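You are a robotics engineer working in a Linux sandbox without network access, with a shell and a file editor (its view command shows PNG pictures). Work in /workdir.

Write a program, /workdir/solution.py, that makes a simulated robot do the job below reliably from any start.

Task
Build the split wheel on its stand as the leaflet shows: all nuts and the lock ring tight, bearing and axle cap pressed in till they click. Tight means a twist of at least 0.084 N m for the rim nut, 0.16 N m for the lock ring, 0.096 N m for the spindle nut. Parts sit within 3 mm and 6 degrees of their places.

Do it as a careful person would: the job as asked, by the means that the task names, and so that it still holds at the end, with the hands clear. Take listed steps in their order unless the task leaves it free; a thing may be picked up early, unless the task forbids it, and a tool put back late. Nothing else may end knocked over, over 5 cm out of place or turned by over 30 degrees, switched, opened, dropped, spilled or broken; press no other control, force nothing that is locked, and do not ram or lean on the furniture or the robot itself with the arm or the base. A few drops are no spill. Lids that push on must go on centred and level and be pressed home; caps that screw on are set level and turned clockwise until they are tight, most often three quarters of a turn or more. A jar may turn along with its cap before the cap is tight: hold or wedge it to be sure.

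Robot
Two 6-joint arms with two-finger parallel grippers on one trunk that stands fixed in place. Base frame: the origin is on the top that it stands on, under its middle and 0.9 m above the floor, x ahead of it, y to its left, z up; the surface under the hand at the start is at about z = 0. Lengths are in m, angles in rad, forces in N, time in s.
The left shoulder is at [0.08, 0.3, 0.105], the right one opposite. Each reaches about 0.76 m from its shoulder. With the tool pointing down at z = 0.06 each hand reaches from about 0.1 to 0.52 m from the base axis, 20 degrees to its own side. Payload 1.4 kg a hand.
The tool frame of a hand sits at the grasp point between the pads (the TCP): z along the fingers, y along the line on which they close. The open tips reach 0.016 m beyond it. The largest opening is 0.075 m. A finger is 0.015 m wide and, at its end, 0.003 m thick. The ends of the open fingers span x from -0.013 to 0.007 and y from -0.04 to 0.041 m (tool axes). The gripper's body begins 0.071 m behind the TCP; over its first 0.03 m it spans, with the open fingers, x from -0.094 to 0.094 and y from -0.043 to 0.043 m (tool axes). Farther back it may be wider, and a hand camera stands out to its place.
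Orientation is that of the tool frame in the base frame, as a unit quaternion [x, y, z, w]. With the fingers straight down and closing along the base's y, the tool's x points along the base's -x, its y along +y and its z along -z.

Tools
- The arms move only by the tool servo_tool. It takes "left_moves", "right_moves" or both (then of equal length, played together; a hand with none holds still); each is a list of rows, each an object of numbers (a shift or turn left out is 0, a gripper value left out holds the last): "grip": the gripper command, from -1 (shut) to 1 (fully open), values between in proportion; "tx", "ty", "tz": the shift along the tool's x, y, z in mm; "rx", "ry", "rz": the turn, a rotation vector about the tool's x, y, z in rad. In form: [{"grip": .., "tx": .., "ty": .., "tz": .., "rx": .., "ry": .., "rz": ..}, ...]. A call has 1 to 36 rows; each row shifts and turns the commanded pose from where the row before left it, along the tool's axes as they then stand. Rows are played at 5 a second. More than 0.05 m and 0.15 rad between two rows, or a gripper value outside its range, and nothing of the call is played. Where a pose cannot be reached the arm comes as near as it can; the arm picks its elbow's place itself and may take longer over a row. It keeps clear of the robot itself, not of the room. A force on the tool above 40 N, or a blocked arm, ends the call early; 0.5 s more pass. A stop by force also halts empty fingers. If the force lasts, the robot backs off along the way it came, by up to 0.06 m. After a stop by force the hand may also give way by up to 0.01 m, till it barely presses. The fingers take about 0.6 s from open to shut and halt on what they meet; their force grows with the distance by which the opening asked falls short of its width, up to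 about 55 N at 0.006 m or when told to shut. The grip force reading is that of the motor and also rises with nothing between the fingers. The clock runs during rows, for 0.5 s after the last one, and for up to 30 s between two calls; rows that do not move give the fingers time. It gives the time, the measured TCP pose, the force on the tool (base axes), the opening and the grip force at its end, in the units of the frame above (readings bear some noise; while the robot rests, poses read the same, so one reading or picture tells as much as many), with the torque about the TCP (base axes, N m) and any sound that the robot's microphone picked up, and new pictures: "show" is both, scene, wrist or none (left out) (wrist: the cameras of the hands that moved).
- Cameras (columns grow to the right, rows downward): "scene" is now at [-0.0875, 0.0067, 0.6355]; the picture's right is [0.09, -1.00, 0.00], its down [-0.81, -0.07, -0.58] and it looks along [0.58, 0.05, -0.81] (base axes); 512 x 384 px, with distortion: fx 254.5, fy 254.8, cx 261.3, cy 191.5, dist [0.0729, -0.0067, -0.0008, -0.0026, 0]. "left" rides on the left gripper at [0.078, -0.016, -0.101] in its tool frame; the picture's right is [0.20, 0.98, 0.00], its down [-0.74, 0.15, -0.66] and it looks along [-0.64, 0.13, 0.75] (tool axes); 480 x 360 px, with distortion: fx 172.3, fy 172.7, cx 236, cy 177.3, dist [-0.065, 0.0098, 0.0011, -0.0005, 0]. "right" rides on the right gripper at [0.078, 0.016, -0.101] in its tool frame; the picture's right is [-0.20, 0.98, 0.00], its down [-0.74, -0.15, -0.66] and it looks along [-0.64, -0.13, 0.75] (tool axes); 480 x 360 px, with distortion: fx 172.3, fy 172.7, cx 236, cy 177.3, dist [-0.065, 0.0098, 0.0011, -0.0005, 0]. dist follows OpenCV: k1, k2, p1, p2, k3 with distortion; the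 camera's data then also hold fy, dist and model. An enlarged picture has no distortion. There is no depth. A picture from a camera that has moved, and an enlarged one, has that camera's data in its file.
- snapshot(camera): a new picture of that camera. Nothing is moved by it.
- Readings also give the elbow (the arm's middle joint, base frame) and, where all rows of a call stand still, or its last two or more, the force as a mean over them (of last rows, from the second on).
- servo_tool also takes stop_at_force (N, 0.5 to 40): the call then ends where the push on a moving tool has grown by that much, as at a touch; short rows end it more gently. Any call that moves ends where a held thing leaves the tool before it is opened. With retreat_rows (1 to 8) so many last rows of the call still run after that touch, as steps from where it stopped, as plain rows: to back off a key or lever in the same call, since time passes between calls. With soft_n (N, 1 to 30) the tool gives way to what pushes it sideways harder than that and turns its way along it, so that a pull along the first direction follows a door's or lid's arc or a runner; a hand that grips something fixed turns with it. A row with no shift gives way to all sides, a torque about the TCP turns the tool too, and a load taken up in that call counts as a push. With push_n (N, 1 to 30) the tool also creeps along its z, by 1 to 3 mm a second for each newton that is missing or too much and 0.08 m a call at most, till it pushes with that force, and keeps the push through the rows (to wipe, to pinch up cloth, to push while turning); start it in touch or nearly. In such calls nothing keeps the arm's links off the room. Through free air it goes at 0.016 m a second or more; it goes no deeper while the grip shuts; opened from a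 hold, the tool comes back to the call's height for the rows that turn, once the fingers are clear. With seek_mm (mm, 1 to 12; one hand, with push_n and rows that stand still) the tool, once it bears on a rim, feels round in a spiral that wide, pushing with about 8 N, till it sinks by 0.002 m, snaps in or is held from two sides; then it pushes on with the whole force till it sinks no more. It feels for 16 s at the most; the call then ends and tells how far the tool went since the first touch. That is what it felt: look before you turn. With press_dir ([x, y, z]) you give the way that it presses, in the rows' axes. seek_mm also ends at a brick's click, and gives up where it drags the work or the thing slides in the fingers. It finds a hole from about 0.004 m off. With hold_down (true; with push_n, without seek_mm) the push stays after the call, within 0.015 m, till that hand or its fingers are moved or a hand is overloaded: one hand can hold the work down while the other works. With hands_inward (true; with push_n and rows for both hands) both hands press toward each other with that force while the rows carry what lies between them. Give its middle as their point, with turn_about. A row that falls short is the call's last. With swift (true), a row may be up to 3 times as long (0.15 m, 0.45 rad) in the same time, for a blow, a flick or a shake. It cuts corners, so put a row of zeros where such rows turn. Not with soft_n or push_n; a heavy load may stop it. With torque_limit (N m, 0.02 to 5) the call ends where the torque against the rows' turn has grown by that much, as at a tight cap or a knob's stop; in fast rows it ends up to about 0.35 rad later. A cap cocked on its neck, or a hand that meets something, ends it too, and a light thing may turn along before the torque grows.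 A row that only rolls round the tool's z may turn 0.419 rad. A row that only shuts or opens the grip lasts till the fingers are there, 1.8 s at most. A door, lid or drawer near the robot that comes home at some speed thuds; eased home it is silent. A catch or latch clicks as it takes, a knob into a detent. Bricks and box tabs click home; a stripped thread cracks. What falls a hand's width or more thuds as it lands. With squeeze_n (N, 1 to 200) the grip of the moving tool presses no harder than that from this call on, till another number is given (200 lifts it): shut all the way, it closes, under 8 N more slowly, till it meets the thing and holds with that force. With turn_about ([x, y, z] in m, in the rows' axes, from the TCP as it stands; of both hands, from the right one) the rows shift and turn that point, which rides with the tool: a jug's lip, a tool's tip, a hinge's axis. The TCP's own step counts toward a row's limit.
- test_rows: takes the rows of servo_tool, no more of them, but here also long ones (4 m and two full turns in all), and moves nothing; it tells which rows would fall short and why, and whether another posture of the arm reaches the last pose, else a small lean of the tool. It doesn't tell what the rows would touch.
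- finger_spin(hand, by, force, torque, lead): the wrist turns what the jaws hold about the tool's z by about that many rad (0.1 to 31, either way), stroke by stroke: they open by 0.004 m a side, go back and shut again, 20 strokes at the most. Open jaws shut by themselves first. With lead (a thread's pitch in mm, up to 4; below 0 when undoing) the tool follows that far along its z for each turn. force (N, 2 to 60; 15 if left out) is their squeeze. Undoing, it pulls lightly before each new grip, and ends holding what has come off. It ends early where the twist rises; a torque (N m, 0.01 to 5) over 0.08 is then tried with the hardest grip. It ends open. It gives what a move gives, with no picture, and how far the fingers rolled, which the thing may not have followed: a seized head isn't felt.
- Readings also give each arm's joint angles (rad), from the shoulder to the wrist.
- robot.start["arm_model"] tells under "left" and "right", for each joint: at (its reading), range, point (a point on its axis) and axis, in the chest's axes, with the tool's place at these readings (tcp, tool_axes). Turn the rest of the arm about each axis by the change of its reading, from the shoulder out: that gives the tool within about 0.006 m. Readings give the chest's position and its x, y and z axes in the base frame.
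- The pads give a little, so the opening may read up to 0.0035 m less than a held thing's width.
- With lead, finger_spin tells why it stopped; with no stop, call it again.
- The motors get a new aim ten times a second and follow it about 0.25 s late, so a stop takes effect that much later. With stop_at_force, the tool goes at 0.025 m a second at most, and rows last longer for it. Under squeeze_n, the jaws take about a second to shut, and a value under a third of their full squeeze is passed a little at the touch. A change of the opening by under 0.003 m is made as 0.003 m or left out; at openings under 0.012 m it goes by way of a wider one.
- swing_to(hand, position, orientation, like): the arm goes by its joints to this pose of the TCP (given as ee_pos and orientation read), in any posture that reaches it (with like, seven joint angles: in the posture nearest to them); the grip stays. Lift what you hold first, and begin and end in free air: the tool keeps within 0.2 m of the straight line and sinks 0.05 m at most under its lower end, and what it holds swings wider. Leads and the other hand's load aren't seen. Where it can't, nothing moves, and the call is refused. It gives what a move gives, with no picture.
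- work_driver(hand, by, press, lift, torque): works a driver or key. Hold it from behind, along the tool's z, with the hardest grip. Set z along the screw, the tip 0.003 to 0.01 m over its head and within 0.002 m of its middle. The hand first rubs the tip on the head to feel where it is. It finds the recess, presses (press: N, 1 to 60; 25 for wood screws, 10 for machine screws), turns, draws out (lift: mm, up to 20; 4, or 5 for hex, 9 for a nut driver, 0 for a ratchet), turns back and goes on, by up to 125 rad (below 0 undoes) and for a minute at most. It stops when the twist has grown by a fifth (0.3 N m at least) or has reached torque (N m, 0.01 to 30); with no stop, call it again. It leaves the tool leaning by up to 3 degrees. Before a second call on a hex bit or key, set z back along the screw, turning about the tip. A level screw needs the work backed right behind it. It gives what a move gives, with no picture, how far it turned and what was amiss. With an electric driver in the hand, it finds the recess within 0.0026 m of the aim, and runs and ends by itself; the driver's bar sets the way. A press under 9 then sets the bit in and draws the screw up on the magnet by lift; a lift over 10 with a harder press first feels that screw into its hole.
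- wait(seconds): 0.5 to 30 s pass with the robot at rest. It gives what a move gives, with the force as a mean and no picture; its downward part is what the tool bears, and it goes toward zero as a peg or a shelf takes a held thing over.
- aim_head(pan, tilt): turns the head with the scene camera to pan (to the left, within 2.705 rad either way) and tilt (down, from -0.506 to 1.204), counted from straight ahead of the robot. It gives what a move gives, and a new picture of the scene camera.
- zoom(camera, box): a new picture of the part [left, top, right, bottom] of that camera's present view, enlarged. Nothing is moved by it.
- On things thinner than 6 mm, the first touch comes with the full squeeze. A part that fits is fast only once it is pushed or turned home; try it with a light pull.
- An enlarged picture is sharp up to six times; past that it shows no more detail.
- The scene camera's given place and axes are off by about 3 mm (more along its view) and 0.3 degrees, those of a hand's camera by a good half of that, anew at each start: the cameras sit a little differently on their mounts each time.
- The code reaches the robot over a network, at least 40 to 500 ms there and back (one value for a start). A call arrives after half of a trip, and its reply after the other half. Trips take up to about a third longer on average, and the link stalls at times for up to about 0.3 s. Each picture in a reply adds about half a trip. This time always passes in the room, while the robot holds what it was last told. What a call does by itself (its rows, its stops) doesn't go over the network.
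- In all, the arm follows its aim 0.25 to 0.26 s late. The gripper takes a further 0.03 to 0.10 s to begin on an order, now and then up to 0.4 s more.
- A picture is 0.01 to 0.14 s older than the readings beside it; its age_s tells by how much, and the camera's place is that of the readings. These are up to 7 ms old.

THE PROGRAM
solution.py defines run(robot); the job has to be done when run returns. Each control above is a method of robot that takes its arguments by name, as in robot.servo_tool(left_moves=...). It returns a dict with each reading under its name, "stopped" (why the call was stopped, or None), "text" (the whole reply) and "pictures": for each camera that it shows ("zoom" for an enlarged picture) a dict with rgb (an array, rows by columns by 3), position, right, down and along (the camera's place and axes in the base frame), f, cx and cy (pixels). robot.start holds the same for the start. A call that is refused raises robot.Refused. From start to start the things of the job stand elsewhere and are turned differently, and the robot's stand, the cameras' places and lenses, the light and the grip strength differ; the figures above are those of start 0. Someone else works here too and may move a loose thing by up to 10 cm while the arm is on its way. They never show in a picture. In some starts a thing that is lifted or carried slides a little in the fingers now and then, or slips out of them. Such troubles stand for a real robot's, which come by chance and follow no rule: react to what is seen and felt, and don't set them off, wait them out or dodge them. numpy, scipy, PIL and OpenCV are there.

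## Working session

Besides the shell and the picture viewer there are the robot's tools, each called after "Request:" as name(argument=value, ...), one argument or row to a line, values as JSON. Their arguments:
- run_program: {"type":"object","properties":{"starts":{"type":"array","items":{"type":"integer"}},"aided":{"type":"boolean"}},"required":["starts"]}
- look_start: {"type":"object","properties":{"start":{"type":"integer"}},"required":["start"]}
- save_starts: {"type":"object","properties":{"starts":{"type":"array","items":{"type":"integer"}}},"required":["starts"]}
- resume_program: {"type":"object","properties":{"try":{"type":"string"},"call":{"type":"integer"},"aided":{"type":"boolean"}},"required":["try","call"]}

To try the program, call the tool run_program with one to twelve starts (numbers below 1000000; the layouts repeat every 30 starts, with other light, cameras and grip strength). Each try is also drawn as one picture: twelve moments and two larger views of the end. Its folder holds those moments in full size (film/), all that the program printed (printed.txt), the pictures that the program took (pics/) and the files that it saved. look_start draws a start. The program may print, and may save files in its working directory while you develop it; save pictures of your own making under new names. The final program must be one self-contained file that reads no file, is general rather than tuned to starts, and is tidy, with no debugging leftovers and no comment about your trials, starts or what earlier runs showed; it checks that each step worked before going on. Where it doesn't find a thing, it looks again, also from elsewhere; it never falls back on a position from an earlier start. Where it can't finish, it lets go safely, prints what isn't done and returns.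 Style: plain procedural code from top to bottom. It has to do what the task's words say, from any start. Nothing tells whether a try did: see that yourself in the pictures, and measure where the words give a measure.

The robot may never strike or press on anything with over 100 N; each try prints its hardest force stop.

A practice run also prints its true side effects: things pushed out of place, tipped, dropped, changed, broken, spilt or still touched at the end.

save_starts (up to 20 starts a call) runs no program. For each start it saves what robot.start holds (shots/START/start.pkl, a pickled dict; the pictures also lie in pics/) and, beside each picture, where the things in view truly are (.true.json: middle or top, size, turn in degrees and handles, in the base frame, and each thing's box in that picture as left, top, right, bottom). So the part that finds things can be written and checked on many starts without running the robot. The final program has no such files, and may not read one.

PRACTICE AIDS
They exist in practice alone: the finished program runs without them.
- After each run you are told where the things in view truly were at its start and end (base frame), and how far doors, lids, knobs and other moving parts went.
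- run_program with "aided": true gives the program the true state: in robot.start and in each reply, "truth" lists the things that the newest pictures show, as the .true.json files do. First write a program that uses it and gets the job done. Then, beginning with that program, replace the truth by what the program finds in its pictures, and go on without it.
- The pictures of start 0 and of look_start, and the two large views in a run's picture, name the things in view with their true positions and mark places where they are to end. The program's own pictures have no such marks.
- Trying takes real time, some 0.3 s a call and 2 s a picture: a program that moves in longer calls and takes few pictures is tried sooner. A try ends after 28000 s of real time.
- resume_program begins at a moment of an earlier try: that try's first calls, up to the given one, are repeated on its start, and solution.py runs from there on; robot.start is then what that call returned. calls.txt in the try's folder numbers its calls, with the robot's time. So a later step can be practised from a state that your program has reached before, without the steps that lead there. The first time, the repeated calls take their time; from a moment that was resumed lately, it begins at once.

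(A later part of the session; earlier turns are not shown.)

View /workdir/runs/016_start38/film.png

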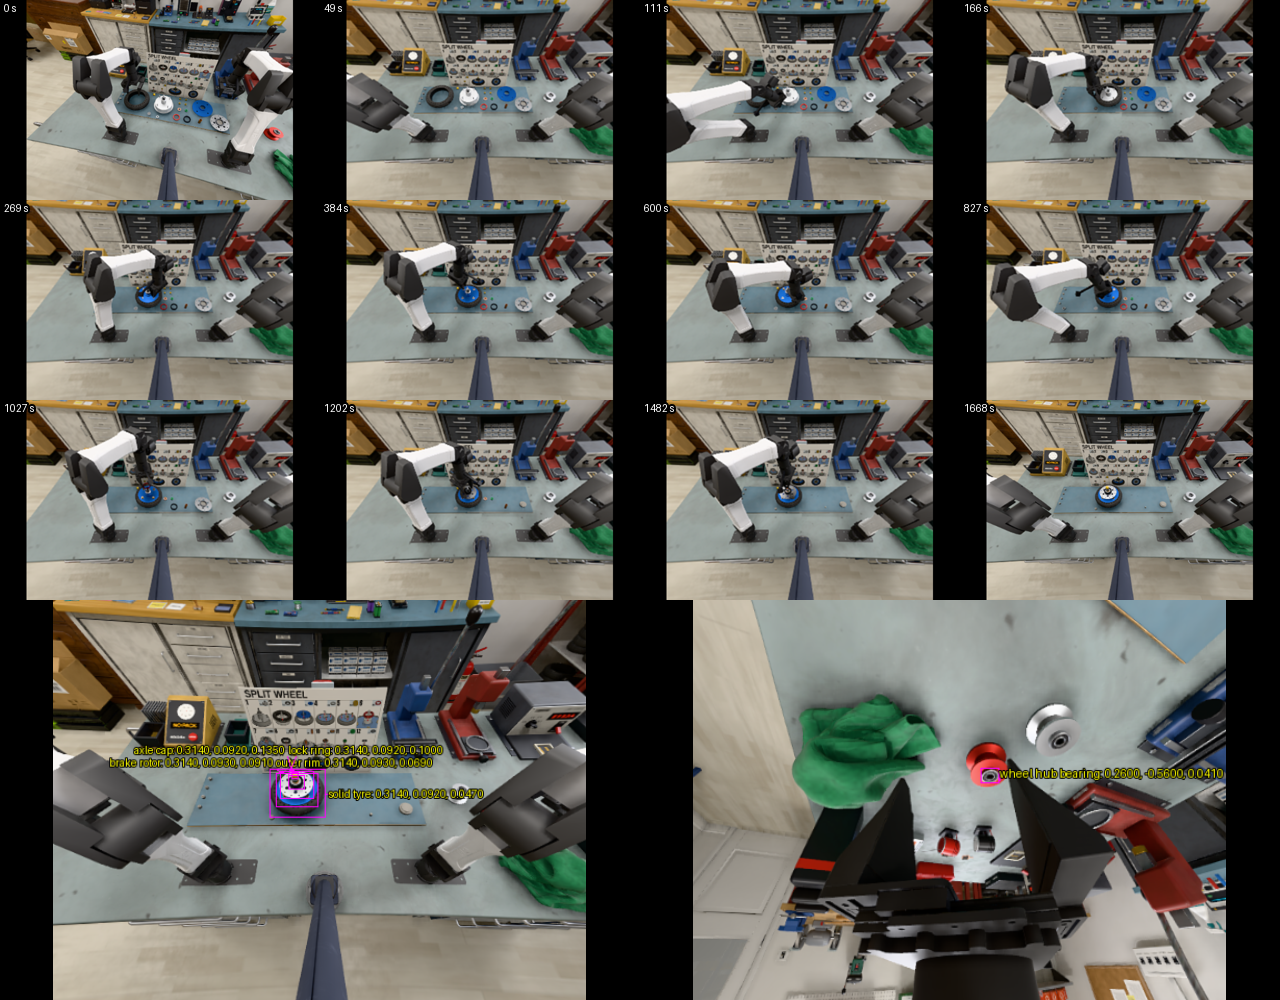

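```bash
cd /workdir; ls; cat mk.sh; wc -l src/*.py; export OMP_NUM_THREADS=1 OPENBLAS_NUM_THREADS=1; python3 an.py 016 | grep 'bearing\|cap' | cut -c1-220 | head -80
```

```text
an.py
ba.py
col.py
cov.py
cov2.py
dev.py
devtail.py
dv.py
ed.py
exp1.py
exp2.py
exp3.py
exp4.py
exp5.py
exp6.py
fnd.py
kin.py
mk.sh
mock.py
mont.py
pics
runs
shots
solution.py
src
src_v1
src_v2
src_v3
src_v4
src_v5
srv.py
start0
trk.py
tw.py
#!/bin/bash
# usage: mk.sh [files...]  -> solution.py = src/*.py + files
cd /workdir && cat src/*.py "$@" > solution.py && python3 -m py_compile solution.py && rm -rf __pycache__ && wc -l solution.py
   371 src/a_head.py
   247 src/b_vision.py
   152 src/c_arm.py
   127 src/d_look.py
   252 src/e_move.py
   269 src/f_survey.py
   269 src/g_plan.py
   254 src/h_work.py
   124 src/i_fasten.py
   152 src/j_main.py
  2217 total
 606 1079 hub bearing   65s look16 hi3 lu1 feel1 l0/5.7 {641 : snap}
 748 1345 axle cap      50s look12 hi2 unpl1 lu1 l42/4.8 {777 : snap}
 579 1297 hub bearing  133s far2 look18 loc1 hi3 unpl1 lu1 r28/5.8 [588 it is not where it was.] r22/3.3 {636 : snap}
 736 1660 axle cap      68s look13 hi2 unpl1 lu1 l42/4.8 {767 : snap}
 578 1236 hub bearing  109s far2 look20 hi3 unpl1 lu1 feel1 r28/5.9 {624 : snap}
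 732 1577 axle cap      59s look12 hi2 unpl1 lu1 l42/4.8 {760 : snap}
 559 1159 hub bearing   89s far2 look17 hi3 unpl1 lu1 r28/5.9 {601 : snap}
 710 1474 axle cap      62s look14 hi2 unpl1 lu1 l42/4.7 {743 : snap}
 581 1130 hub bearing   84s far2 look15 hi3 unpl1 lu1 r28/5.9 {619 : snap}
 720 1419 axle cap      57s look13 hi2 unpl1 lu1 l42/4.8 {750 : snap}
 579 1033 hub bearing   79s far2 look17 hi3 unpl1 lu1 r28/5.9 {620 : snap}
 721 1297 axle cap      46s look12 hi2 unpl1 lu1 l42/4.9 {748 : snap}
 557 1120 hub bearing   95s far2 look18 hi3 unpl1 lu1 r28/5.9 {602 : snap}
 710 1439 axle cap      68s look15 hi2 unpl1 lu1 l42/4.9 {746 : snap}
 640 1142 hub bearing  100s far2 look22 hi3 unpl1 lu2 feel1 mv1 r28/5.9 {692 : snap}
 805 1452 axle cap      52s look12 hi2 unpl1 lu1 l42/4.7 {834 : snap}
 699 1307 hub bearing   81s look15 hi3 unpl1 lu1 r28/4.8 {736 : snap}
 848 1607 axle cap      56s look12 hi2 unpl1 lu1 l42/4.8 {877 : snap}
 658 1258 hub bearing   82s look17 hi3 unpl1 lu1 r28/4.9 {697 : snap}
 817 1567 axle cap      53s look12 hi2 unpl1 lu1 l42/4.8 {846 : snap}
 601 1077 hub bearing   82s far2 look18 hi3 unpl1 lu1 r28/5.8 {644 : snap}
 747 1353 axle cap      52s look12 hi2 unpl1 lu1 l42/4.7 {777 : snap}
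 606 1155 hub bearing   65s look12 hi3 unpl1 lu1 r28/4.9 {637 : snap}
 753 1437 axle cap      52s look12 hi2 unpl1 lu1 l42/4.8 {782 : snap}
```

```bash
cd /workdir; cat src/a_head.py src/b_vision.py
```

```text
"""Builds the split wheel on its stand, step by step as the leaflet shows.

The scene camera maps the kit. Each hand then calibrates itself against that map with its own
camera, and every grasp and fitting is aimed by matching models of the parts to a close picture.
Units are m and rad, except in the tables, which say what they use. A pose is a 4 x 4 matrix.
"""
from types import SimpleNamespace as Thing

import cv2
import numpy as np
from scipy.ndimage import map_coordinates
from scipy.spatial.transform import Rotation

MM = 0.001
DEG = np.pi / 180
UP = np.array([0.0, 0.0, 1.0])
TIP = 16 * MM
PINCH = np.array([0, 0, 13]) * MM
OPENING = 75 * MM
BOARD_SIZE = np.array([217.6, 778, 9]) * MM
BOARD_COLOUR = np.array([95, 122, 138])
LEAFLET_SIZE = np.array([4, 420, 307]) * MM
LEAFLET_LEAN = 12 * DEG


class Setback(Exception):
    """A step did not work out; the message says how."""


# ---------------------------------------------------------------- the kit and the leaflet's steps

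def ring(inner, outer, height, outer_bevel=0.0, inner_bevel=0.0):
    half = [(inner, inner_bevel), (inner + inner_bevel, 0), (outer - outer_bevel, 0), (outer, outer_bevel)]
    return list(dict.fromkeys(half + [(r, height - z) for r, z in half[::-1]]))


def peg(radius, height, pin):
    return [(0, 0), (radius, 0), (radius, height), (pin, height), (pin, height + 3), (0, height + 3)]


def bolt_circle(radius, count, first):
    angles = (first + np.arange(count) * 360 / count) * DEG
    return [(radius * np.cos(a), radius * np.sin(a)) for a in angles]


STUDS = bolt_circle(50, 4, 45)

# In mm and degrees. profile: the (radius, height) outline that is turned about the part's axis;
# marks: further circles (radius, height, x, y); corners: the radii of the corners of a polygon that
# stands for the outermost wall; period: the turn after which it looks the same; sided: it has an
# upper side; shiny: its walls mirror what it lies on, so only its marks show; peg: what it rests on
# in the kit; colour: as seen beside a board of BOARD_COLOUR.
SHAPES = {
    "hub": dict(profile=[(0, 0), (25, 0), (25, 16.2), (68.8, 16.2), (68.8, 18.3), (61, 18.4), (61, 46),
                         (59.05, 50.4), (17, 50.4), (17, 93.6), (15.8, 95.2), (13.9, 95.2), (13.2, 88),
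                         (9.3, 88), (9.3, 49), (5, 49), (5, 126.2), (4.4, 127.1), (0, 127.1)],
                period=90, sided=True, colour=(208, 217, 209)),
    "tyre": dict(profile=[(61.5, 2), (70, 0), (80, 0.5), (88.4, 4.8), (91.6, 12), (92, 18.5), (91.6, 25),
                          (88.4, 32.2), (80, 36.5), (70, 37), (61.5, 35)], colour=(58, 60, 55)),
    "outer rim": dict(profile=[(17.6, 0), (59, 0), (59, 6), (68.7, 6), (68.7, 9), (23, 9), (23, 19), (17.6, 19)],
                      marks=[(4.55, 9, x, y) for x, y in STUDS], period=90, sided=True, colour=(18, 92, 167)),
    "brake rotor": dict(profile=[(17.6, 0), (54.9, 0), (54.9, 2.7), (23.7, 2.7), (23.7, 9), (17.6, 9)],
                        sided=True, peg="rotor peg", colour=(174, 182, 174)),
    "disc spacer": dict(profile=ring(17.6, 22.5, 8.1, 0.6, 0.6), colour=(212, 91, 82)),
    "axle spacer": dict(profile=ring(5.3, 9, 10, 0.4, 0.8), colour=(13, 95, 47)),
    "spacer tube": dict(profile=ring(5.7, 8, 38, 0.4, 0.6), colour=(95, 65, 16)),
    "axle cap": dict(profile=[(0, 0), (8, 0), (8.5, 0.5), (8.5, 10.9), (5.5, 14.1), (0, 14.1)],
                     sided=True, colour=(211, 178, 38)),
    "rim nut": dict(profile=ring(4.3, 6.5, 10), corners=[7.5] * 6, period=60, colour=(100, 100, 20)),
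    "hub bearing": dict(profile=ring(5.2, 13, 8, 0.8, 0.5), marks=[(10.6, 8, 0, 0), (6.9, 8, 0, 0)],
                        colour=(185, 137, 93)),
    "lock ring": dict(profile=[(18.6, 0), (22.8, 0), (22.8, 9), (17.2, 9), (17.2, 1.8)],
                      corners=[24, 22.8] * 30, period=12, colour=(32, 38, 46)),
    "spindle nut": dict(profile=ring(5.3, 8.5, 9), corners=[9.8] * 6, period=60, colour=(190, 200, 193)),
    "wide washer": dict(profile=ring(5.3, 12.5, 3, 0.4, 0.8), marks=[(12.5, 2.6, 0, 0), (5.3, 2.3, 0, 0)],
                        shiny=True, peg="wide peg", colour=(154, 162, 160)),
    "rim washer": dict(profile=ring(4.3, 8.5, 2.1, 0.5, 0.5), marks=[(8.5, 1.6, 0, 0), (4.3, 1.6, 0, 0)],
                       shiny=True, peg="washer peg", colour=(144, 149, 144)),
    "stud": dict(profile=[(0, 0), (3.9, 0), (3.9, 21.6), (3, 22.9), (0, 22.9)]),
    "rotor peg": dict(profile=peg(24, 10, 17), colour=(180, 182, 165)),
    "wide peg": dict(profile=peg(8, 9, 4.7), colour=(180, 182, 165)),
    "washer peg": dict(profile=peg(5.8, 9, 3.7), colour=(180, 182, 165)),
}

# Heights in mm over the hub's foot. seat: the part's foot on the finished wheel; gates: where the foot enters
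# something tight on its way down; rest: how far over its seat the part lies till it is screwed or pressed home;
# drop: how far over its seat it is let go, where the fingers can't follow it; studs: one goes on each stud;
# pitch and twist (N m): its thread and how hard it is tightened; press: the fingers' opening for pressing it.
STEPS = [
    dict(kind="tyre", seat=18.4, gates=[50.4], drop=13),
    dict(kind="outer rim", seat=50, gates=[95.2, 73.3]),
    dict(kind="rim washer", seat=59, gates=[73.3], drop=5.5, studs=True),
    dict(kind="rim nut", seat=61, gates=[73.3], rest=7.4, studs=True, pitch=1.25, twist=0.26),
    dict(kind="disc spacer", seat=69, gates=[95.2]),
    dict(kind="brake rotor", seat=77, gates=[95.2]),
    dict(kind="lock ring", seat=86, gates=[95.2], rest=3.6, pitch=1, twist=0.4),
    dict(kind="spacer tube", seat=49.5, gates=[127], drop=18),
    dict(kind="hub bearing", seat=88, gates=[127], rest=2, drop=6, press=16),
    dict(kind="axle spacer", seat=96, gates=[127]),
    dict(kind="wide washer", seat=106, gates=[127]),
    dict(kind="spindle nut", seat=109, gates=[127], rest=7.8, pitch=1.25, twist=0.28),
    dict(kind="axle cap", seat=118, gates=[127], rest=2, press=0),
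]

# In mm. tips: how far over the part's foot the fingertips grip; across: its width there;
# aside: the grip's distance from the part's axis; squeeze (N): a limit for what a hard grip might spoil.
GRASPS = {
    "tyre": dict(tips=20, across=30.5, aside=76.7),
    "outer rim": dict(tips=10, across=46),
    "rim washer": dict(tips=-2.5, across=17),
    "rim nut": dict(tips=1.5, across=13),
    "disc spacer": dict(tips=1.2, across=44.6),
    "brake rotor": dict(tips=3.7, across=47.4),
    "lock ring": dict(tips=1.5, across=47.5),
    "spacer tube": dict(tips=29, across=15.8),
    "hub bearing": dict(tips=2, across=25.6),
    "axle spacer": dict(tips=2, across=17.8),
    "wide washer": dict(tips=-2.5, across=25),
    "spindle nut": dict(tips=1.5, across=17),
    "axle cap": dict(tips=2.5, across=17, squeeze=30),
}


# ---------------------------------------------------------------- poses

def pose(position=(0, 0, 0), turn=(0, 0, 0)):
    """A pose from a position and a rotation vector."""
    T = np.eye(4)
    T[:3, :3] = Rotation.from_rotvec(turn).as_matrix()
    T[:3, 3] = position
    return T


def nudged(T, step):
    """T shifted by step[:3] and turned about its own origin by step[3:], both in the outer axes."""
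    out = pose(T[:3, 3] + step[:3], step[3:])
    out[:3, :3] = out[:3, :3] @ T[:3, :3]
    return out


def difference(A, B):
    """The step that nudges B into A."""
    turn = Rotation.from_matrix(A[..., :3, :3] @ np.swapaxes(B[..., :3, :3], -1, -2)).as_rotvec()
    return np.concatenate([A[..., :3, 3] - B[..., :3, 3], turn], -1)


def about_z(angle):
    return pose(turn=(0, 0, angle))


def raised(T, height):
    return pose(height * UP) @ T


def inverse(T):
    return np.linalg.inv(T)


def carried(T, points):
    return points @ np.swapaxes(T[..., :3, :3], -1, -2) + T[..., None, :3, 3]


def length(v):
    return np.linalg.norm(v, axis=-1)


def unit(v):
    return v / (length(v)[..., None] + 1e-12)


def heading(T):
    """The turn about the vertical, read from the y axis, which stays level in parts and in the tool."""
    return np.arctan2(-T[0, 1], T[1, 1])


def lean(T):
    return np.arccos(np.clip(T[2, 2], -1, 1))


def is_askew(T):
    """Whether a part neither stands nor lies flat."""
    return abs(wrapped(lean(T), np.pi / 2)) > 2 * DEG


def wrapped(angle, period=2 * np.pi):
    return (angle + period / 2) % period - period / 2


def spread(xy=0.0, z=0.0, tilt=0.0, yaw=0.0):
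    """The covariance of a pose from its uncertainties in mm and degrees."""
    return np.diag(np.array([xy * MM, xy * MM, z * MM, tilt * DEG, tilt * DEG, yaw * DEG]) ** 2)


def grid_of(xs, ys):
    return np.stack(np.meshgrid(xs, ys, [0.0]), -1).reshape(-1, 3)


# ---------------------------------------------------------------- models of the parts and the fingers

def profile_of(kind):
    return np.array(SHAPES[kind]["profile"], float) * MM


def radius_of(kind):
    return profile_of(kind)[:, 0].max()


def height_of(kind):
    return profile_of(kind)[:, 1].max()


def period_of(kind):
    return SHAPES[kind].get("period", 0) * DEG


def middle_of(kind, T):
    return T[:3, 3] + T[:3, 2] * height_of(kind) / 2


def flipped(kind, T):
    return T @ pose(height_of(kind) * UP, (0, np.pi, 0))


def doubt_of(part, xy, z, tilt, yaw):
    """As spread, without a turn that would not show."""
    return spread(xy, z, tilt, yaw * (period_of(part.kind) > 0 or lean(part.pose) > 30 * DEG))


def section_of(kind):
    """The signed distance to the profile, on a grid of 0.25 mm that begins 20 mm under the foot."""
    shape = SHAPES[kind]
    if "section" not in shape:
        corners = np.array(shape["profile"], float) + [0, 20]
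        filled = np.zeros((corners.max(0)[::-1] * 4 + 80).astype(int), np.uint8)
        cv2.fillPoly(filled, [np.rint(corners * 4).astype(np.int32)], 1)
        outside, inside = (cv2.distanceTransform(m, cv2.DIST_L2, 5) for m in (1 - filled, filled))
        shape["section"] = (outside - np.maximum(inside - 1, 0)) * MM / 4
    return shape["section"]


def distance_to(kind, points):
    """How far points in the part's own frame lie outside it."""
    section = section_of(kind)
    cells = np.rint(np.stack([points[..., 2] * 4000 + 80, length(points[..., :2]) * 4000], -1))
    inside = np.clip(cells, 0, np.array(section.shape) - 1).astype(int)
    return section[inside[..., 0], inside[..., 1]] + np.abs(cells - inside).max(-1) / 4000


def surface_points(kind):
    count = int(np.clip(radius_of(kind) / MM * 0.8, 12, 60))
    return np.array([(x, y, z) for r, z in profile_of(kind) for x, y in bolt_circle(r, count, 0)])


def body_points(kind, count):
    """Points spread through the part's material."""
    shape = SHAPES[kind]
    if "body" not in shape:
        points = np.random.default_rng(0).uniform((-1, -1, 0), (1, 1, 1), (12000, 3))
        points *= [radius_of(kind), radius_of(kind), height_of(kind)]
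        shape["body"] = points[distance_to(kind, points) < -0.4 * MM]
    return shape["body"][:count]


def box_about(T, radius, height):
    return carried(T, np.array([(x, y, z) for x, y in bolt_circle(radius, 8, 0) for z in (0, height)]))


def solids_of(parts):
    """The (kind, pose) pairs that make up the parts."""
    return [(part.kind, part.pose) for part in parts] + [
        ("stud", part.pose @ pose(np.array([x, y, 50.4]) * MM)) for part in parts if part.kind == "hub" for x, y in STUDS]


def outline(kind, eye, spacing):
    """Points and tangents of the edges and silhouettes that face the eye, all in the part's frame."""
    shape, profile = SHAPES[kind], profile_of(kind)
    sides = np.roll(profile, -1, 0) - profile
    normals = unit(np.c_[sides[:, 1], -sides[:, 0]])
    points, tangents = [], []

    def add_circle(radius, centre, faces=None):
        angles = np.linspace(0, 2 * np.pi, int(np.clip(2 * np.pi * radius / spacing, 16, 160)), endpoint=False)
        out = np.c_[np.cos(angles), np.sin(angles), 0 * angles]
        on = out * radius + centre
        keep = np.ones(len(on), bool)
        if faces is not None:
            a, b = (((eye - on) * (out * n[0] + UP * n[1])).sum(1) > 0 for n in faces)
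            keep = (a != b) | (a & b & (faces[0] @ faces[1] < 0.5))
        points.append(on[keep])
        tangents.append(np.cross(UP, out)[keep])

    def add_line(a, b):
        count = int(np.clip(length(b - a) / spacing, 2, 20))
        points.append(np.linspace(a, b, count + 2)[1:-1])
        tangents.append(np.tile(unit(b - a), (count, 1)))

    for i, (r, z) in enumerate([] if "shiny" in shape else profile):
        before, after = normals[i - 1], normals[i]
        if r == 0 or before[0] * after[1] <= before[1] * after[0]:
            continue
        if "corners" in shape and r == profile[:, 0].max():
            radii = np.array(shape["corners"]) * MM
            corners = np.c_[radii[:, None] * bolt_circle(1, len(radii), 0), np.full(len(radii), z)]
            ends = np.roll(corners, -1, 0)
            facing = ((eye - corners) * np.cross(ends - corners, UP)).sum(1) > 0
            for k in range(len(radii)):
                if facing[k] or (eye[2] - z) * (2 * (z > 0) - 1) > 0:
                    add_line(corners[k], ends[k])
                if z == 0 and facing[k] != facing[k - 1] and radii[k] == radii.max():
                    add_line(corners[k], corners[k] + UP * sides[i, 1])
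            continue
        add_circle(r, UP * z, (before, after))
        if after[0] > 0.9999 and sides[i, 1] > 3 * MM and length(eye[:2]) > r:
            for side in (1, -1):
                angle = np.arctan2(eye[1], eye[0]) + side * np.arccos(r / length(eye[:2]))
                foot = np.array([r * np.cos(angle), r * np.sin(angle), z])
                add_line(foot, foot + UP * sides[i, 1])
    for r, z, x, y in shape.get("marks", []):
        add_circle(r * MM, np.array([x, y, z]) * MM)
    return np.vstack(points), np.vstack(tangents)


def finger_back(z):
    """The tool x of a finger's sloping edge at the tool z."""
    return np.interp(z, np.array([-60, -40, -20, 0, 16]) * MM, np.array([-94, -62, -41, -20, -5]) * MM)


def finger_thickness(z):
    return np.interp(z, np.array([-60, -20, 16]) * MM, np.array([27, 10, 3]) * MM)


def finger_ends(width):
    return np.array([(x * MM, side * (width / 2 + 1.5 * MM), TIP) for x in (7, -5) for side in (1, -1)])


def hand_points(width):
    """Points on the fingers and the palm, in the tool frame."""
    points = [(x, y, -64 * MM) for x in np.arange(-94, 15, 9) * MM for y in np.arange(-45, 46, 9) * MM]
    for z in np.array([16, 12, 8, 3, -3, -10, -18, -26, -34, -42, -51, -60]) * MM:
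        for x in np.linspace(finger_back(z), 7 * MM, int((7 * MM - finger_back(z)) / (7 * MM)) + 2):
            points += [(x, side * (width / 2 + t), z) for side in (1, -1) for t in (0, finger_thickness(z))]
    return np.array(points)


def in_fingers(points, width):
    """Which points of the tool frame lie in the fingers or the gripper's body, with a little to spare."""
    x, y, z = points[..., 0], np.abs(points[..., 1]) - width / 2, points[..., 2]
    return ((z < TIP + MM) & (x < 8 * MM) & (x > finger_back(z) - MM)
            & ((y > -0.5 * MM) | (z < -58 * MM)) & (y < finger_thickness(z) + 1.5 * MM))


def hidden(points, viewer, solids):
    """Which points the solids or the viewer's fingers hide from its camera."""
    eye = (viewer.pose @ viewer.mount)[:3, 3]
    rays, reach = unit(eye - points), length(eye - points)
    out = np.zeros(len(points), bool)
    if viewer.width is not None:
        steps = np.arange(70, 160, 1.5) * MM
        along = carried(inverse(viewer.pose), eye - steps[:, None] * rays[:, None])
        out = (in_fingers(along, viewer.width) & (steps < reach[:, None] + MM)).any(1)
    for kind, T in solids:
        size = np.hypot(radius_of(kind), height_of(kind) / 2)
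        start, way = carried(inverse(T), points), rays @ T[:3, :3]
        to_middle = UP * height_of(kind) / 2 - start
        nearest = np.clip((to_middle * way).sum(1), 0, reach)
        near = ~out & (length(to_middle - nearest[:, None] * way) < size)
        if near.any():
            steps = np.cumsum(np.minimum(0.3 * 1.15 ** np.arange(100), 2.5)) * MM
            lengths = np.maximum(nearest[near] - size, 0)[:, None] + steps[steps < 2 * size]
            out[near] = (distance_to(kind, start[near, None] + lengths[..., None] * way[near, None]) < -0.2 * MM).any(1)
    return out


# ---------------------------------------------------------------- pictures

def camera_pose(picture):
    T = pose(picture["position"])
    T[:3, :3] = Rotation.from_matrix(np.c_[picture["right"], picture["down"], picture["along"]]).as_matrix()
    return T


def view_of(picture, camera):
    """A picture without distortion, ready for matching, as taken from the given camera pose."""
    tones = cv2.GaussianBlur(picture["rgb"].astype(np.float32), (0, 0), 0.8)
    tones += 10
    return Thing(pose=camera, f=picture["f"], centre=np.array([picture["cx"], picture["cy"]]), rgb=picture["rgb"],
                 tones=np.sqrt(tones, out=tones), edges=None)


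def project(view, points):
    seen = carried(inverse(view.pose), points)
    return view.centre + view.f * seen[..., :2] / np.maximum(seen[..., 2:], 1e-3)


def in_view(view, points, margin=4):
    pixels = project(view, points)
    return ((pixels > margin) & (pixels < np.array(view.rgb.shape[1::-1]) - 1 - margin)).all(-1)


def cropped(view, points):
    """The part of the view that holds the points."""
    pixels, size = project(view, points), np.array(view.rgb.shape[1::-1])
    low = np.clip(pixels.min(0) - 8, 0, size - 16).astype(int)
    high = np.clip(pixels.max(0) + 8, low + 16, size).astype(int)
    window = np.s_[low[1]:high[1], low[0]:high[0]]
    return Thing(pose=view.pose, f=view.f, centre=view.centre - low, rgb=view.rgb[window], tones=view.tones[window],
                 edges=edges_of(view)[(slice(None),) + window])


def zoom_box(lens, camera, points, least):
    """The box of the plain picture that holds the points, at least so many pixels wide."""
    seen = carried(inverse(camera), points)
    xy = np.clip(seen[:, :2] / np.maximum(seen[:, 2:], 1e-3), -1.6, 1.6)
    r2 = (xy ** 2).sum(1, keepdims=True)
    pixels = [lens["cx"], lens["cy"]] + lens["f"] * xy * (1 + lens["dist"][0] * r2 + lens["dist"][1] * r2 ** 2)
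    size = np.array(lens["rgb"].shape[1::-1])
    low, high = np.clip(pixels.min(0), 0, size), np.clip(pixels.max(0), 0, size)
    half = size * np.clip(((high - low) / size).max(), least / size[0], 0.8) / 2
    middle = np.clip((low + high) / 2, half, size - half)
    return [int(v) for v in np.r_[middle - half, middle + half]]


def pixel_index(pixels, shape):
    return tuple(np.clip(pixels[..., k] + 0.5, 0, shape[-1 - k] - 1).astype(int) for k in (1, 0))


def edge_maps(tones):
    gx, gy = cv2.Sobel(tones, -1, 1, 0) / 8, cv2.Sobel(tones, -1, 0, 1) / 8
    xx, xy, yy = (np.einsum("vuc,vuc->vu", a, b) for a, b in ((gx, gx), (gx, gy), (gy, gy)))
    strength, direction = np.sqrt(xx + yy), np.arctan2(2 * xy, xx - yy)
    crest = np.clip(2.5 * (strength / (cv2.GaussianBlur(strength, (0, 0), 2.5) + 0.01) - 0.8), 0, 1)
    weight = 255 * crest * (xx + yy) / (xx + yy + 0.2 ** 2)
    return np.array([np.uint8(weight * np.exp(4 * (np.cos(direction - k * np.pi / 4) - 1)) + 0.5) for k in range(8)])


def edges_of(view):
    """Edge strength from 0 to 255 for each of eight directions; worked out in strips, to spare memory."""
    if view.edges is None:
        view.edges = np.concatenate([edge_maps(view.tones[:, max(left - 12, 0):left + 492])[..., min(left, 12):][..., :480]
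                                     for left in range(0, view.rgb.shape[1], 480)], 2)
    return view.edges


def blurred_edges(view, blur):
    return np.array([cv2.GaussianBlur(m, (0, 0), blur) for m in edges_of(view)])


def edge_pixels(view, points, tangents):
    """The pixels of points on edges, and the edges' normals there."""
    pixels = project(view, points)
    along = unit(project(view, points + 0.1 * MM * tangents) - pixels)
    return pixels, along[..., ::-1] * [1, -1]


def direction_bins(normals):
    return np.rint(np.arctan2(normals[..., 1], normals[..., 0]) / (np.pi / 8)).astype(int) % 8


def edge_support(maps, pixels, normals):
    """The mean edge strength, from 0 to 1, under rows of pixels, each in its direction."""
    return maps[(direction_bins(normals),) + pixel_index(pixels, maps.shape)].mean(-1) / 255


def nearest_edges(view, pixels, normals, reach):
    """How far along each normal the picture's edge lies, and whether there is one."""
    steps = np.arange(-reach - 1, reach + 1.1, 0.5)
    line = pixels[:, None] + steps[:, None] * normals[:, None]
    tones = np.stack([map_coordinates(view.tones[..., c], [line[..., 1], line[..., 0]], order=1, mode="nearest")
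                      for c in range(view.tones.shape[2])], -1)
    slope = length(tones[:, 2:] - tones[:, :-2])
    peaks = (slope[:, 1:-1] >= slope[:, :-2]) & (slope[:, 1:-1] > slope[:, 2:])
    best = np.argmax(peaks * slope[:, 1:-1] * np.exp(-(steps[2:-2] / reach) ** 2), 1) + 1
    a, b, c = (slope[np.arange(len(best)), best + k] for k in (-1, 0, 1))
    return steps[best + 1] + 0.25 * (a - c) / np.minimum(a - 2 * b + c, -1e-6), peaks.any(1) & (b > 0.12)


# ---------------------------------------------------------------- laying models on a picture

def fit_of(kind, T, doubt, free=False):
    """A pose to be fitted, with the covariance of what is expected. A free one is searched for by itself."""
    return Thing(kind=kind, pose=T, expected=T, doubt=doubt, left=doubt, free=free, match=0.0)


def viewer_at(T, doubt, arm=None):
    """The fit of what carries the camera: an arm's tool, with its fingers and load, or the camera alone."""
    viewer = fit_of(None, T, doubt)
    viewer.mount, viewer.width = (arm.mount, arm.width) if arm else (np.eye(4), None)
    viewer.load = [(arm.held.kind, arm.grip)] if arm and arm.held else []
    return viewer


def trace_edges(view, viewer, fits, others):
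    """Gives each fit the points and tangents, in its own frame, of those of its edges that the view shows."""
    view.pose = viewer.pose @ viewer.mount
    eye = view.pose[:3, 3]
    solids = solids_of(fits + others) + [(kind, viewer.pose @ grip) for kind, grip in viewer.load]
    for fit in fits:
        points, tangents = [], []
        for kind, T in solids_of([fit]):
            on, along = outline(kind, carried(inverse(T), eye[None])[0], 4 * length(T[:3, 3] - eye) / view.f)
            points.append(carried(T, on))
            tangents.append(along @ T[:3, :3].T)
        points, tangents = np.vstack(points), np.vstack(tangents)
        keep = in_view(view, points)
        if keep.any():
            keep[keep] = ~hidden(points[keep], viewer, solids)
        fit.points, fit.tangents = carried(inverse(fit.pose), points[keep]), tangents[keep] @ fit.pose[:3, :3]
        fit.count, fit.shown = keep.sum(), keep.mean()


def edges_in_place(fits):
    return (np.vstack([np.zeros((0, 3))] + [carried(fit.pose, fit.points) for fit in fits]),
            np.vstack([np.zeros((0, 3))] + [fit.tangents @ fit.pose[:3, :3].T for fit in fits]))


def pixel_motion(view, points, centre):
    """How the pixels of the points move with a step about the centre: an array of n x 2 x 6."""
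    seen = carried(inverse(view.pose), points)
    axes = view.pose[:3, :3].T
    shift = view.f / seen[:, 2, None, None] * (axes[:2] - (seen[:, :2] / seen[:, 2:])[..., None] * axes[2])
    return np.concatenate([shift, np.cross((points - centre)[:, None], shift)], -1)


def root_of(covariance):
    values, vectors = np.linalg.eigh(covariance)
    return vectors[:, values > 1e-12] * np.sqrt(values[values > 1e-12])


def search_step(view, fits, moved):
    """The step of the moved fit that best lays the fits' edges on the picture, by a random search that narrows."""
    points, tangents = edges_in_place(fits)
    root, rng = root_of(moved.doubt), np.random.default_rng(len(points))
    if len(points) < 12 or root.size == 0:
        return np.zeros(6)
    chosen = rng.permutation(len(points))[:350]
    pixels, normals = edge_pixels(view, points[chosen], tangents[chosen])
    motion = np.float32(pixel_motion(view, points[chosen], moved.pose[:3, 3]) @ root)
    effect = np.einsum("nai,naj->ij", motion, motion) / len(motion)
    mean, scatter, bins = np.zeros(len(effect)), np.eye(len(effect)), direction_bins(normals)
    for attempt in range(16):
        blur = np.sqrt(np.trace(effect @ scatter))
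        if blur < 0.8:
            break
        shrink = int(np.clip(blur / 6, 1, min(view.rgb.shape[:2]) / 8))
        maps = [cv2.resize(m, None, fx=1 / shrink, fy=1 / shrink, interpolation=cv2.INTER_AREA) for m in edges_of(view)]
        maps = np.array([cv2.GaussianBlur(np.float32(m), (0, 0), max(0.2 * blur / shrink, 0.6)) for m in maps])
        tries = np.float32(rng.multivariate_normal(mean, scatter, 1200 if attempt else 5000))
        u, v = (np.clip((pixels[:, k] + 0.5 + tries @ motion[:, k].T) / shrink, 0, maps.shape[2 - k] - 1).astype(int)
                for k in (0, 1))
        score = np.log(maps[bins, v, u].mean(1) + 0.025) - 0.006 * (tries ** 2).sum(1)
        elite = tries[np.argsort(-score)[:45]]
        mean, scatter = elite.mean(0), 0.2 * scatter + 0.9 * np.atleast_2d(np.cov(elite.T))
    return root @ mean


def search_turn(view, fit):
    """The turn about the fit's own axis that best lays its holes, studs and corners on the picture."""
    doubt = np.sqrt(fit.pose[:3, 2] @ fit.doubt[3:, 3:] @ fit.pose[:3, 2])
    telling = np.abs((unit(np.cross(UP, fit.points)) * fit.tangents).sum(1)) < 0.999
    if telling.sum() < 8 or doubt < 1.2 * DEG:
        return 0.0
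    angles = np.linspace(-1, 1, 91) * min(3 * doubt, period_of(fit.kind) / 2)
    turned = np.array([fit.pose @ about_z(angle) for angle in angles])
    edges = edge_pixels(view, carried(turned, fit.points[telling]),
                        fit.tangents[telling] @ np.swapaxes(turned[:, :3, :3], 1, 2))
    return angles[np.argmax(edge_support(blurred_edges(view, 1.2), *edges) * np.exp(-0.02 * (angles / doubt) ** 2))]


def refine(view, viewer, fits, reaches):
    """Draws the viewer and the fits to the nearest edges, looking so many pixels far in each round.

    Leaves in each its pose and remaining covariance, and in each fit the share of its edges that matched.
    """
    fits = [fit for fit in fits if len(fit.points)]
    movers = [viewer] + fits
    roots = [root_of(m.doubt) for m in movers]
    ends = np.cumsum([0] + [root.shape[1] for root in roots])
    columns = [slice(a, b) for a, b in zip(ends, ends[1:])]
    owner = np.repeat(np.arange(1, len(movers)), [len(fit.points) for fit in fits])
    for reach in reaches if fits else ():
        points, tangents = edges_in_place(fits)
        pixels, normals = edge_pixels(view, points, tangents)
        offsets, found = nearest_edges(view, pixels, normals, reach)
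        found &= in_view(view, points, 2)
        rows, pull = np.zeros((len(points), ends[-1])), np.zeros(ends[-1])
        for k, (m, root, column) in enumerate(zip(movers, roots, columns)):
            own, sign = (owner > 0, -1) if m is viewer else (owner == k, 1)
            motion = pixel_motion(view, points[own], m.pose[:3, 3])
            rows[own, column] = sign * np.einsum("na,nai->ni", normals[own], motion) @ root
            pull[column] = np.linalg.lstsq(root, difference(m.expected, m.pose), rcond=None)[0]
        change = np.zeros(ends[-1])
        for scale in reach / np.array([1.5, 2.5, 3.0]):
            weights = found / (1 + ((offsets - rows @ change) / scale) ** 2) ** 2 / 1.5 ** 2
            remaining = np.linalg.inv(rows.T @ (rows * weights[:, None]) + np.eye(ends[-1]))
            change = remaining @ (rows.T @ (weights * offsets) + pull)
        for m, root, column in zip(movers, roots, columns):
            m.pose, m.left = nudged(m.pose, root @ change[column]), root @ remaining[column, column] @ root.T
        matched = found & (np.abs(offsets - rows @ change) < 1.0)
        for k, fit in enumerate(fits, 1):
            fit.match = matched[owner == k].mean()
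        view.pose = viewer.pose @ viewer.mount


def lay_on(view, viewer, fits, others):
    """Fits the viewer and the fits to the view, coarsely and then finely. The others only hide things."""
    trace_edges(view, viewer, fits, others)
    free, landmarks = [fit for fit in fits if fit.free], [fit for fit in fits if not fit.free]
    enough = sum(fit.count for fit in landmarks) > 150
    viewer.pose = nudged(viewer.pose, -search_step(view, landmarks if enough else fits, viewer))
    view.pose = viewer.pose @ viewer.mount
    for fit in free:
        fit.pose = nudged(fit.pose, search_step(view, [fit], fit))
    trace_edges(view, viewer, fits, others)
    refine(view, viewer, fits, (4, 3))
    for fit in free:
        fit.pose = fit.pose @ about_z(search_turn(view, fit))
    trace_edges(view, viewer, fits, others)
    refine(view, viewer, fits, (2.5, 2, 2))
```

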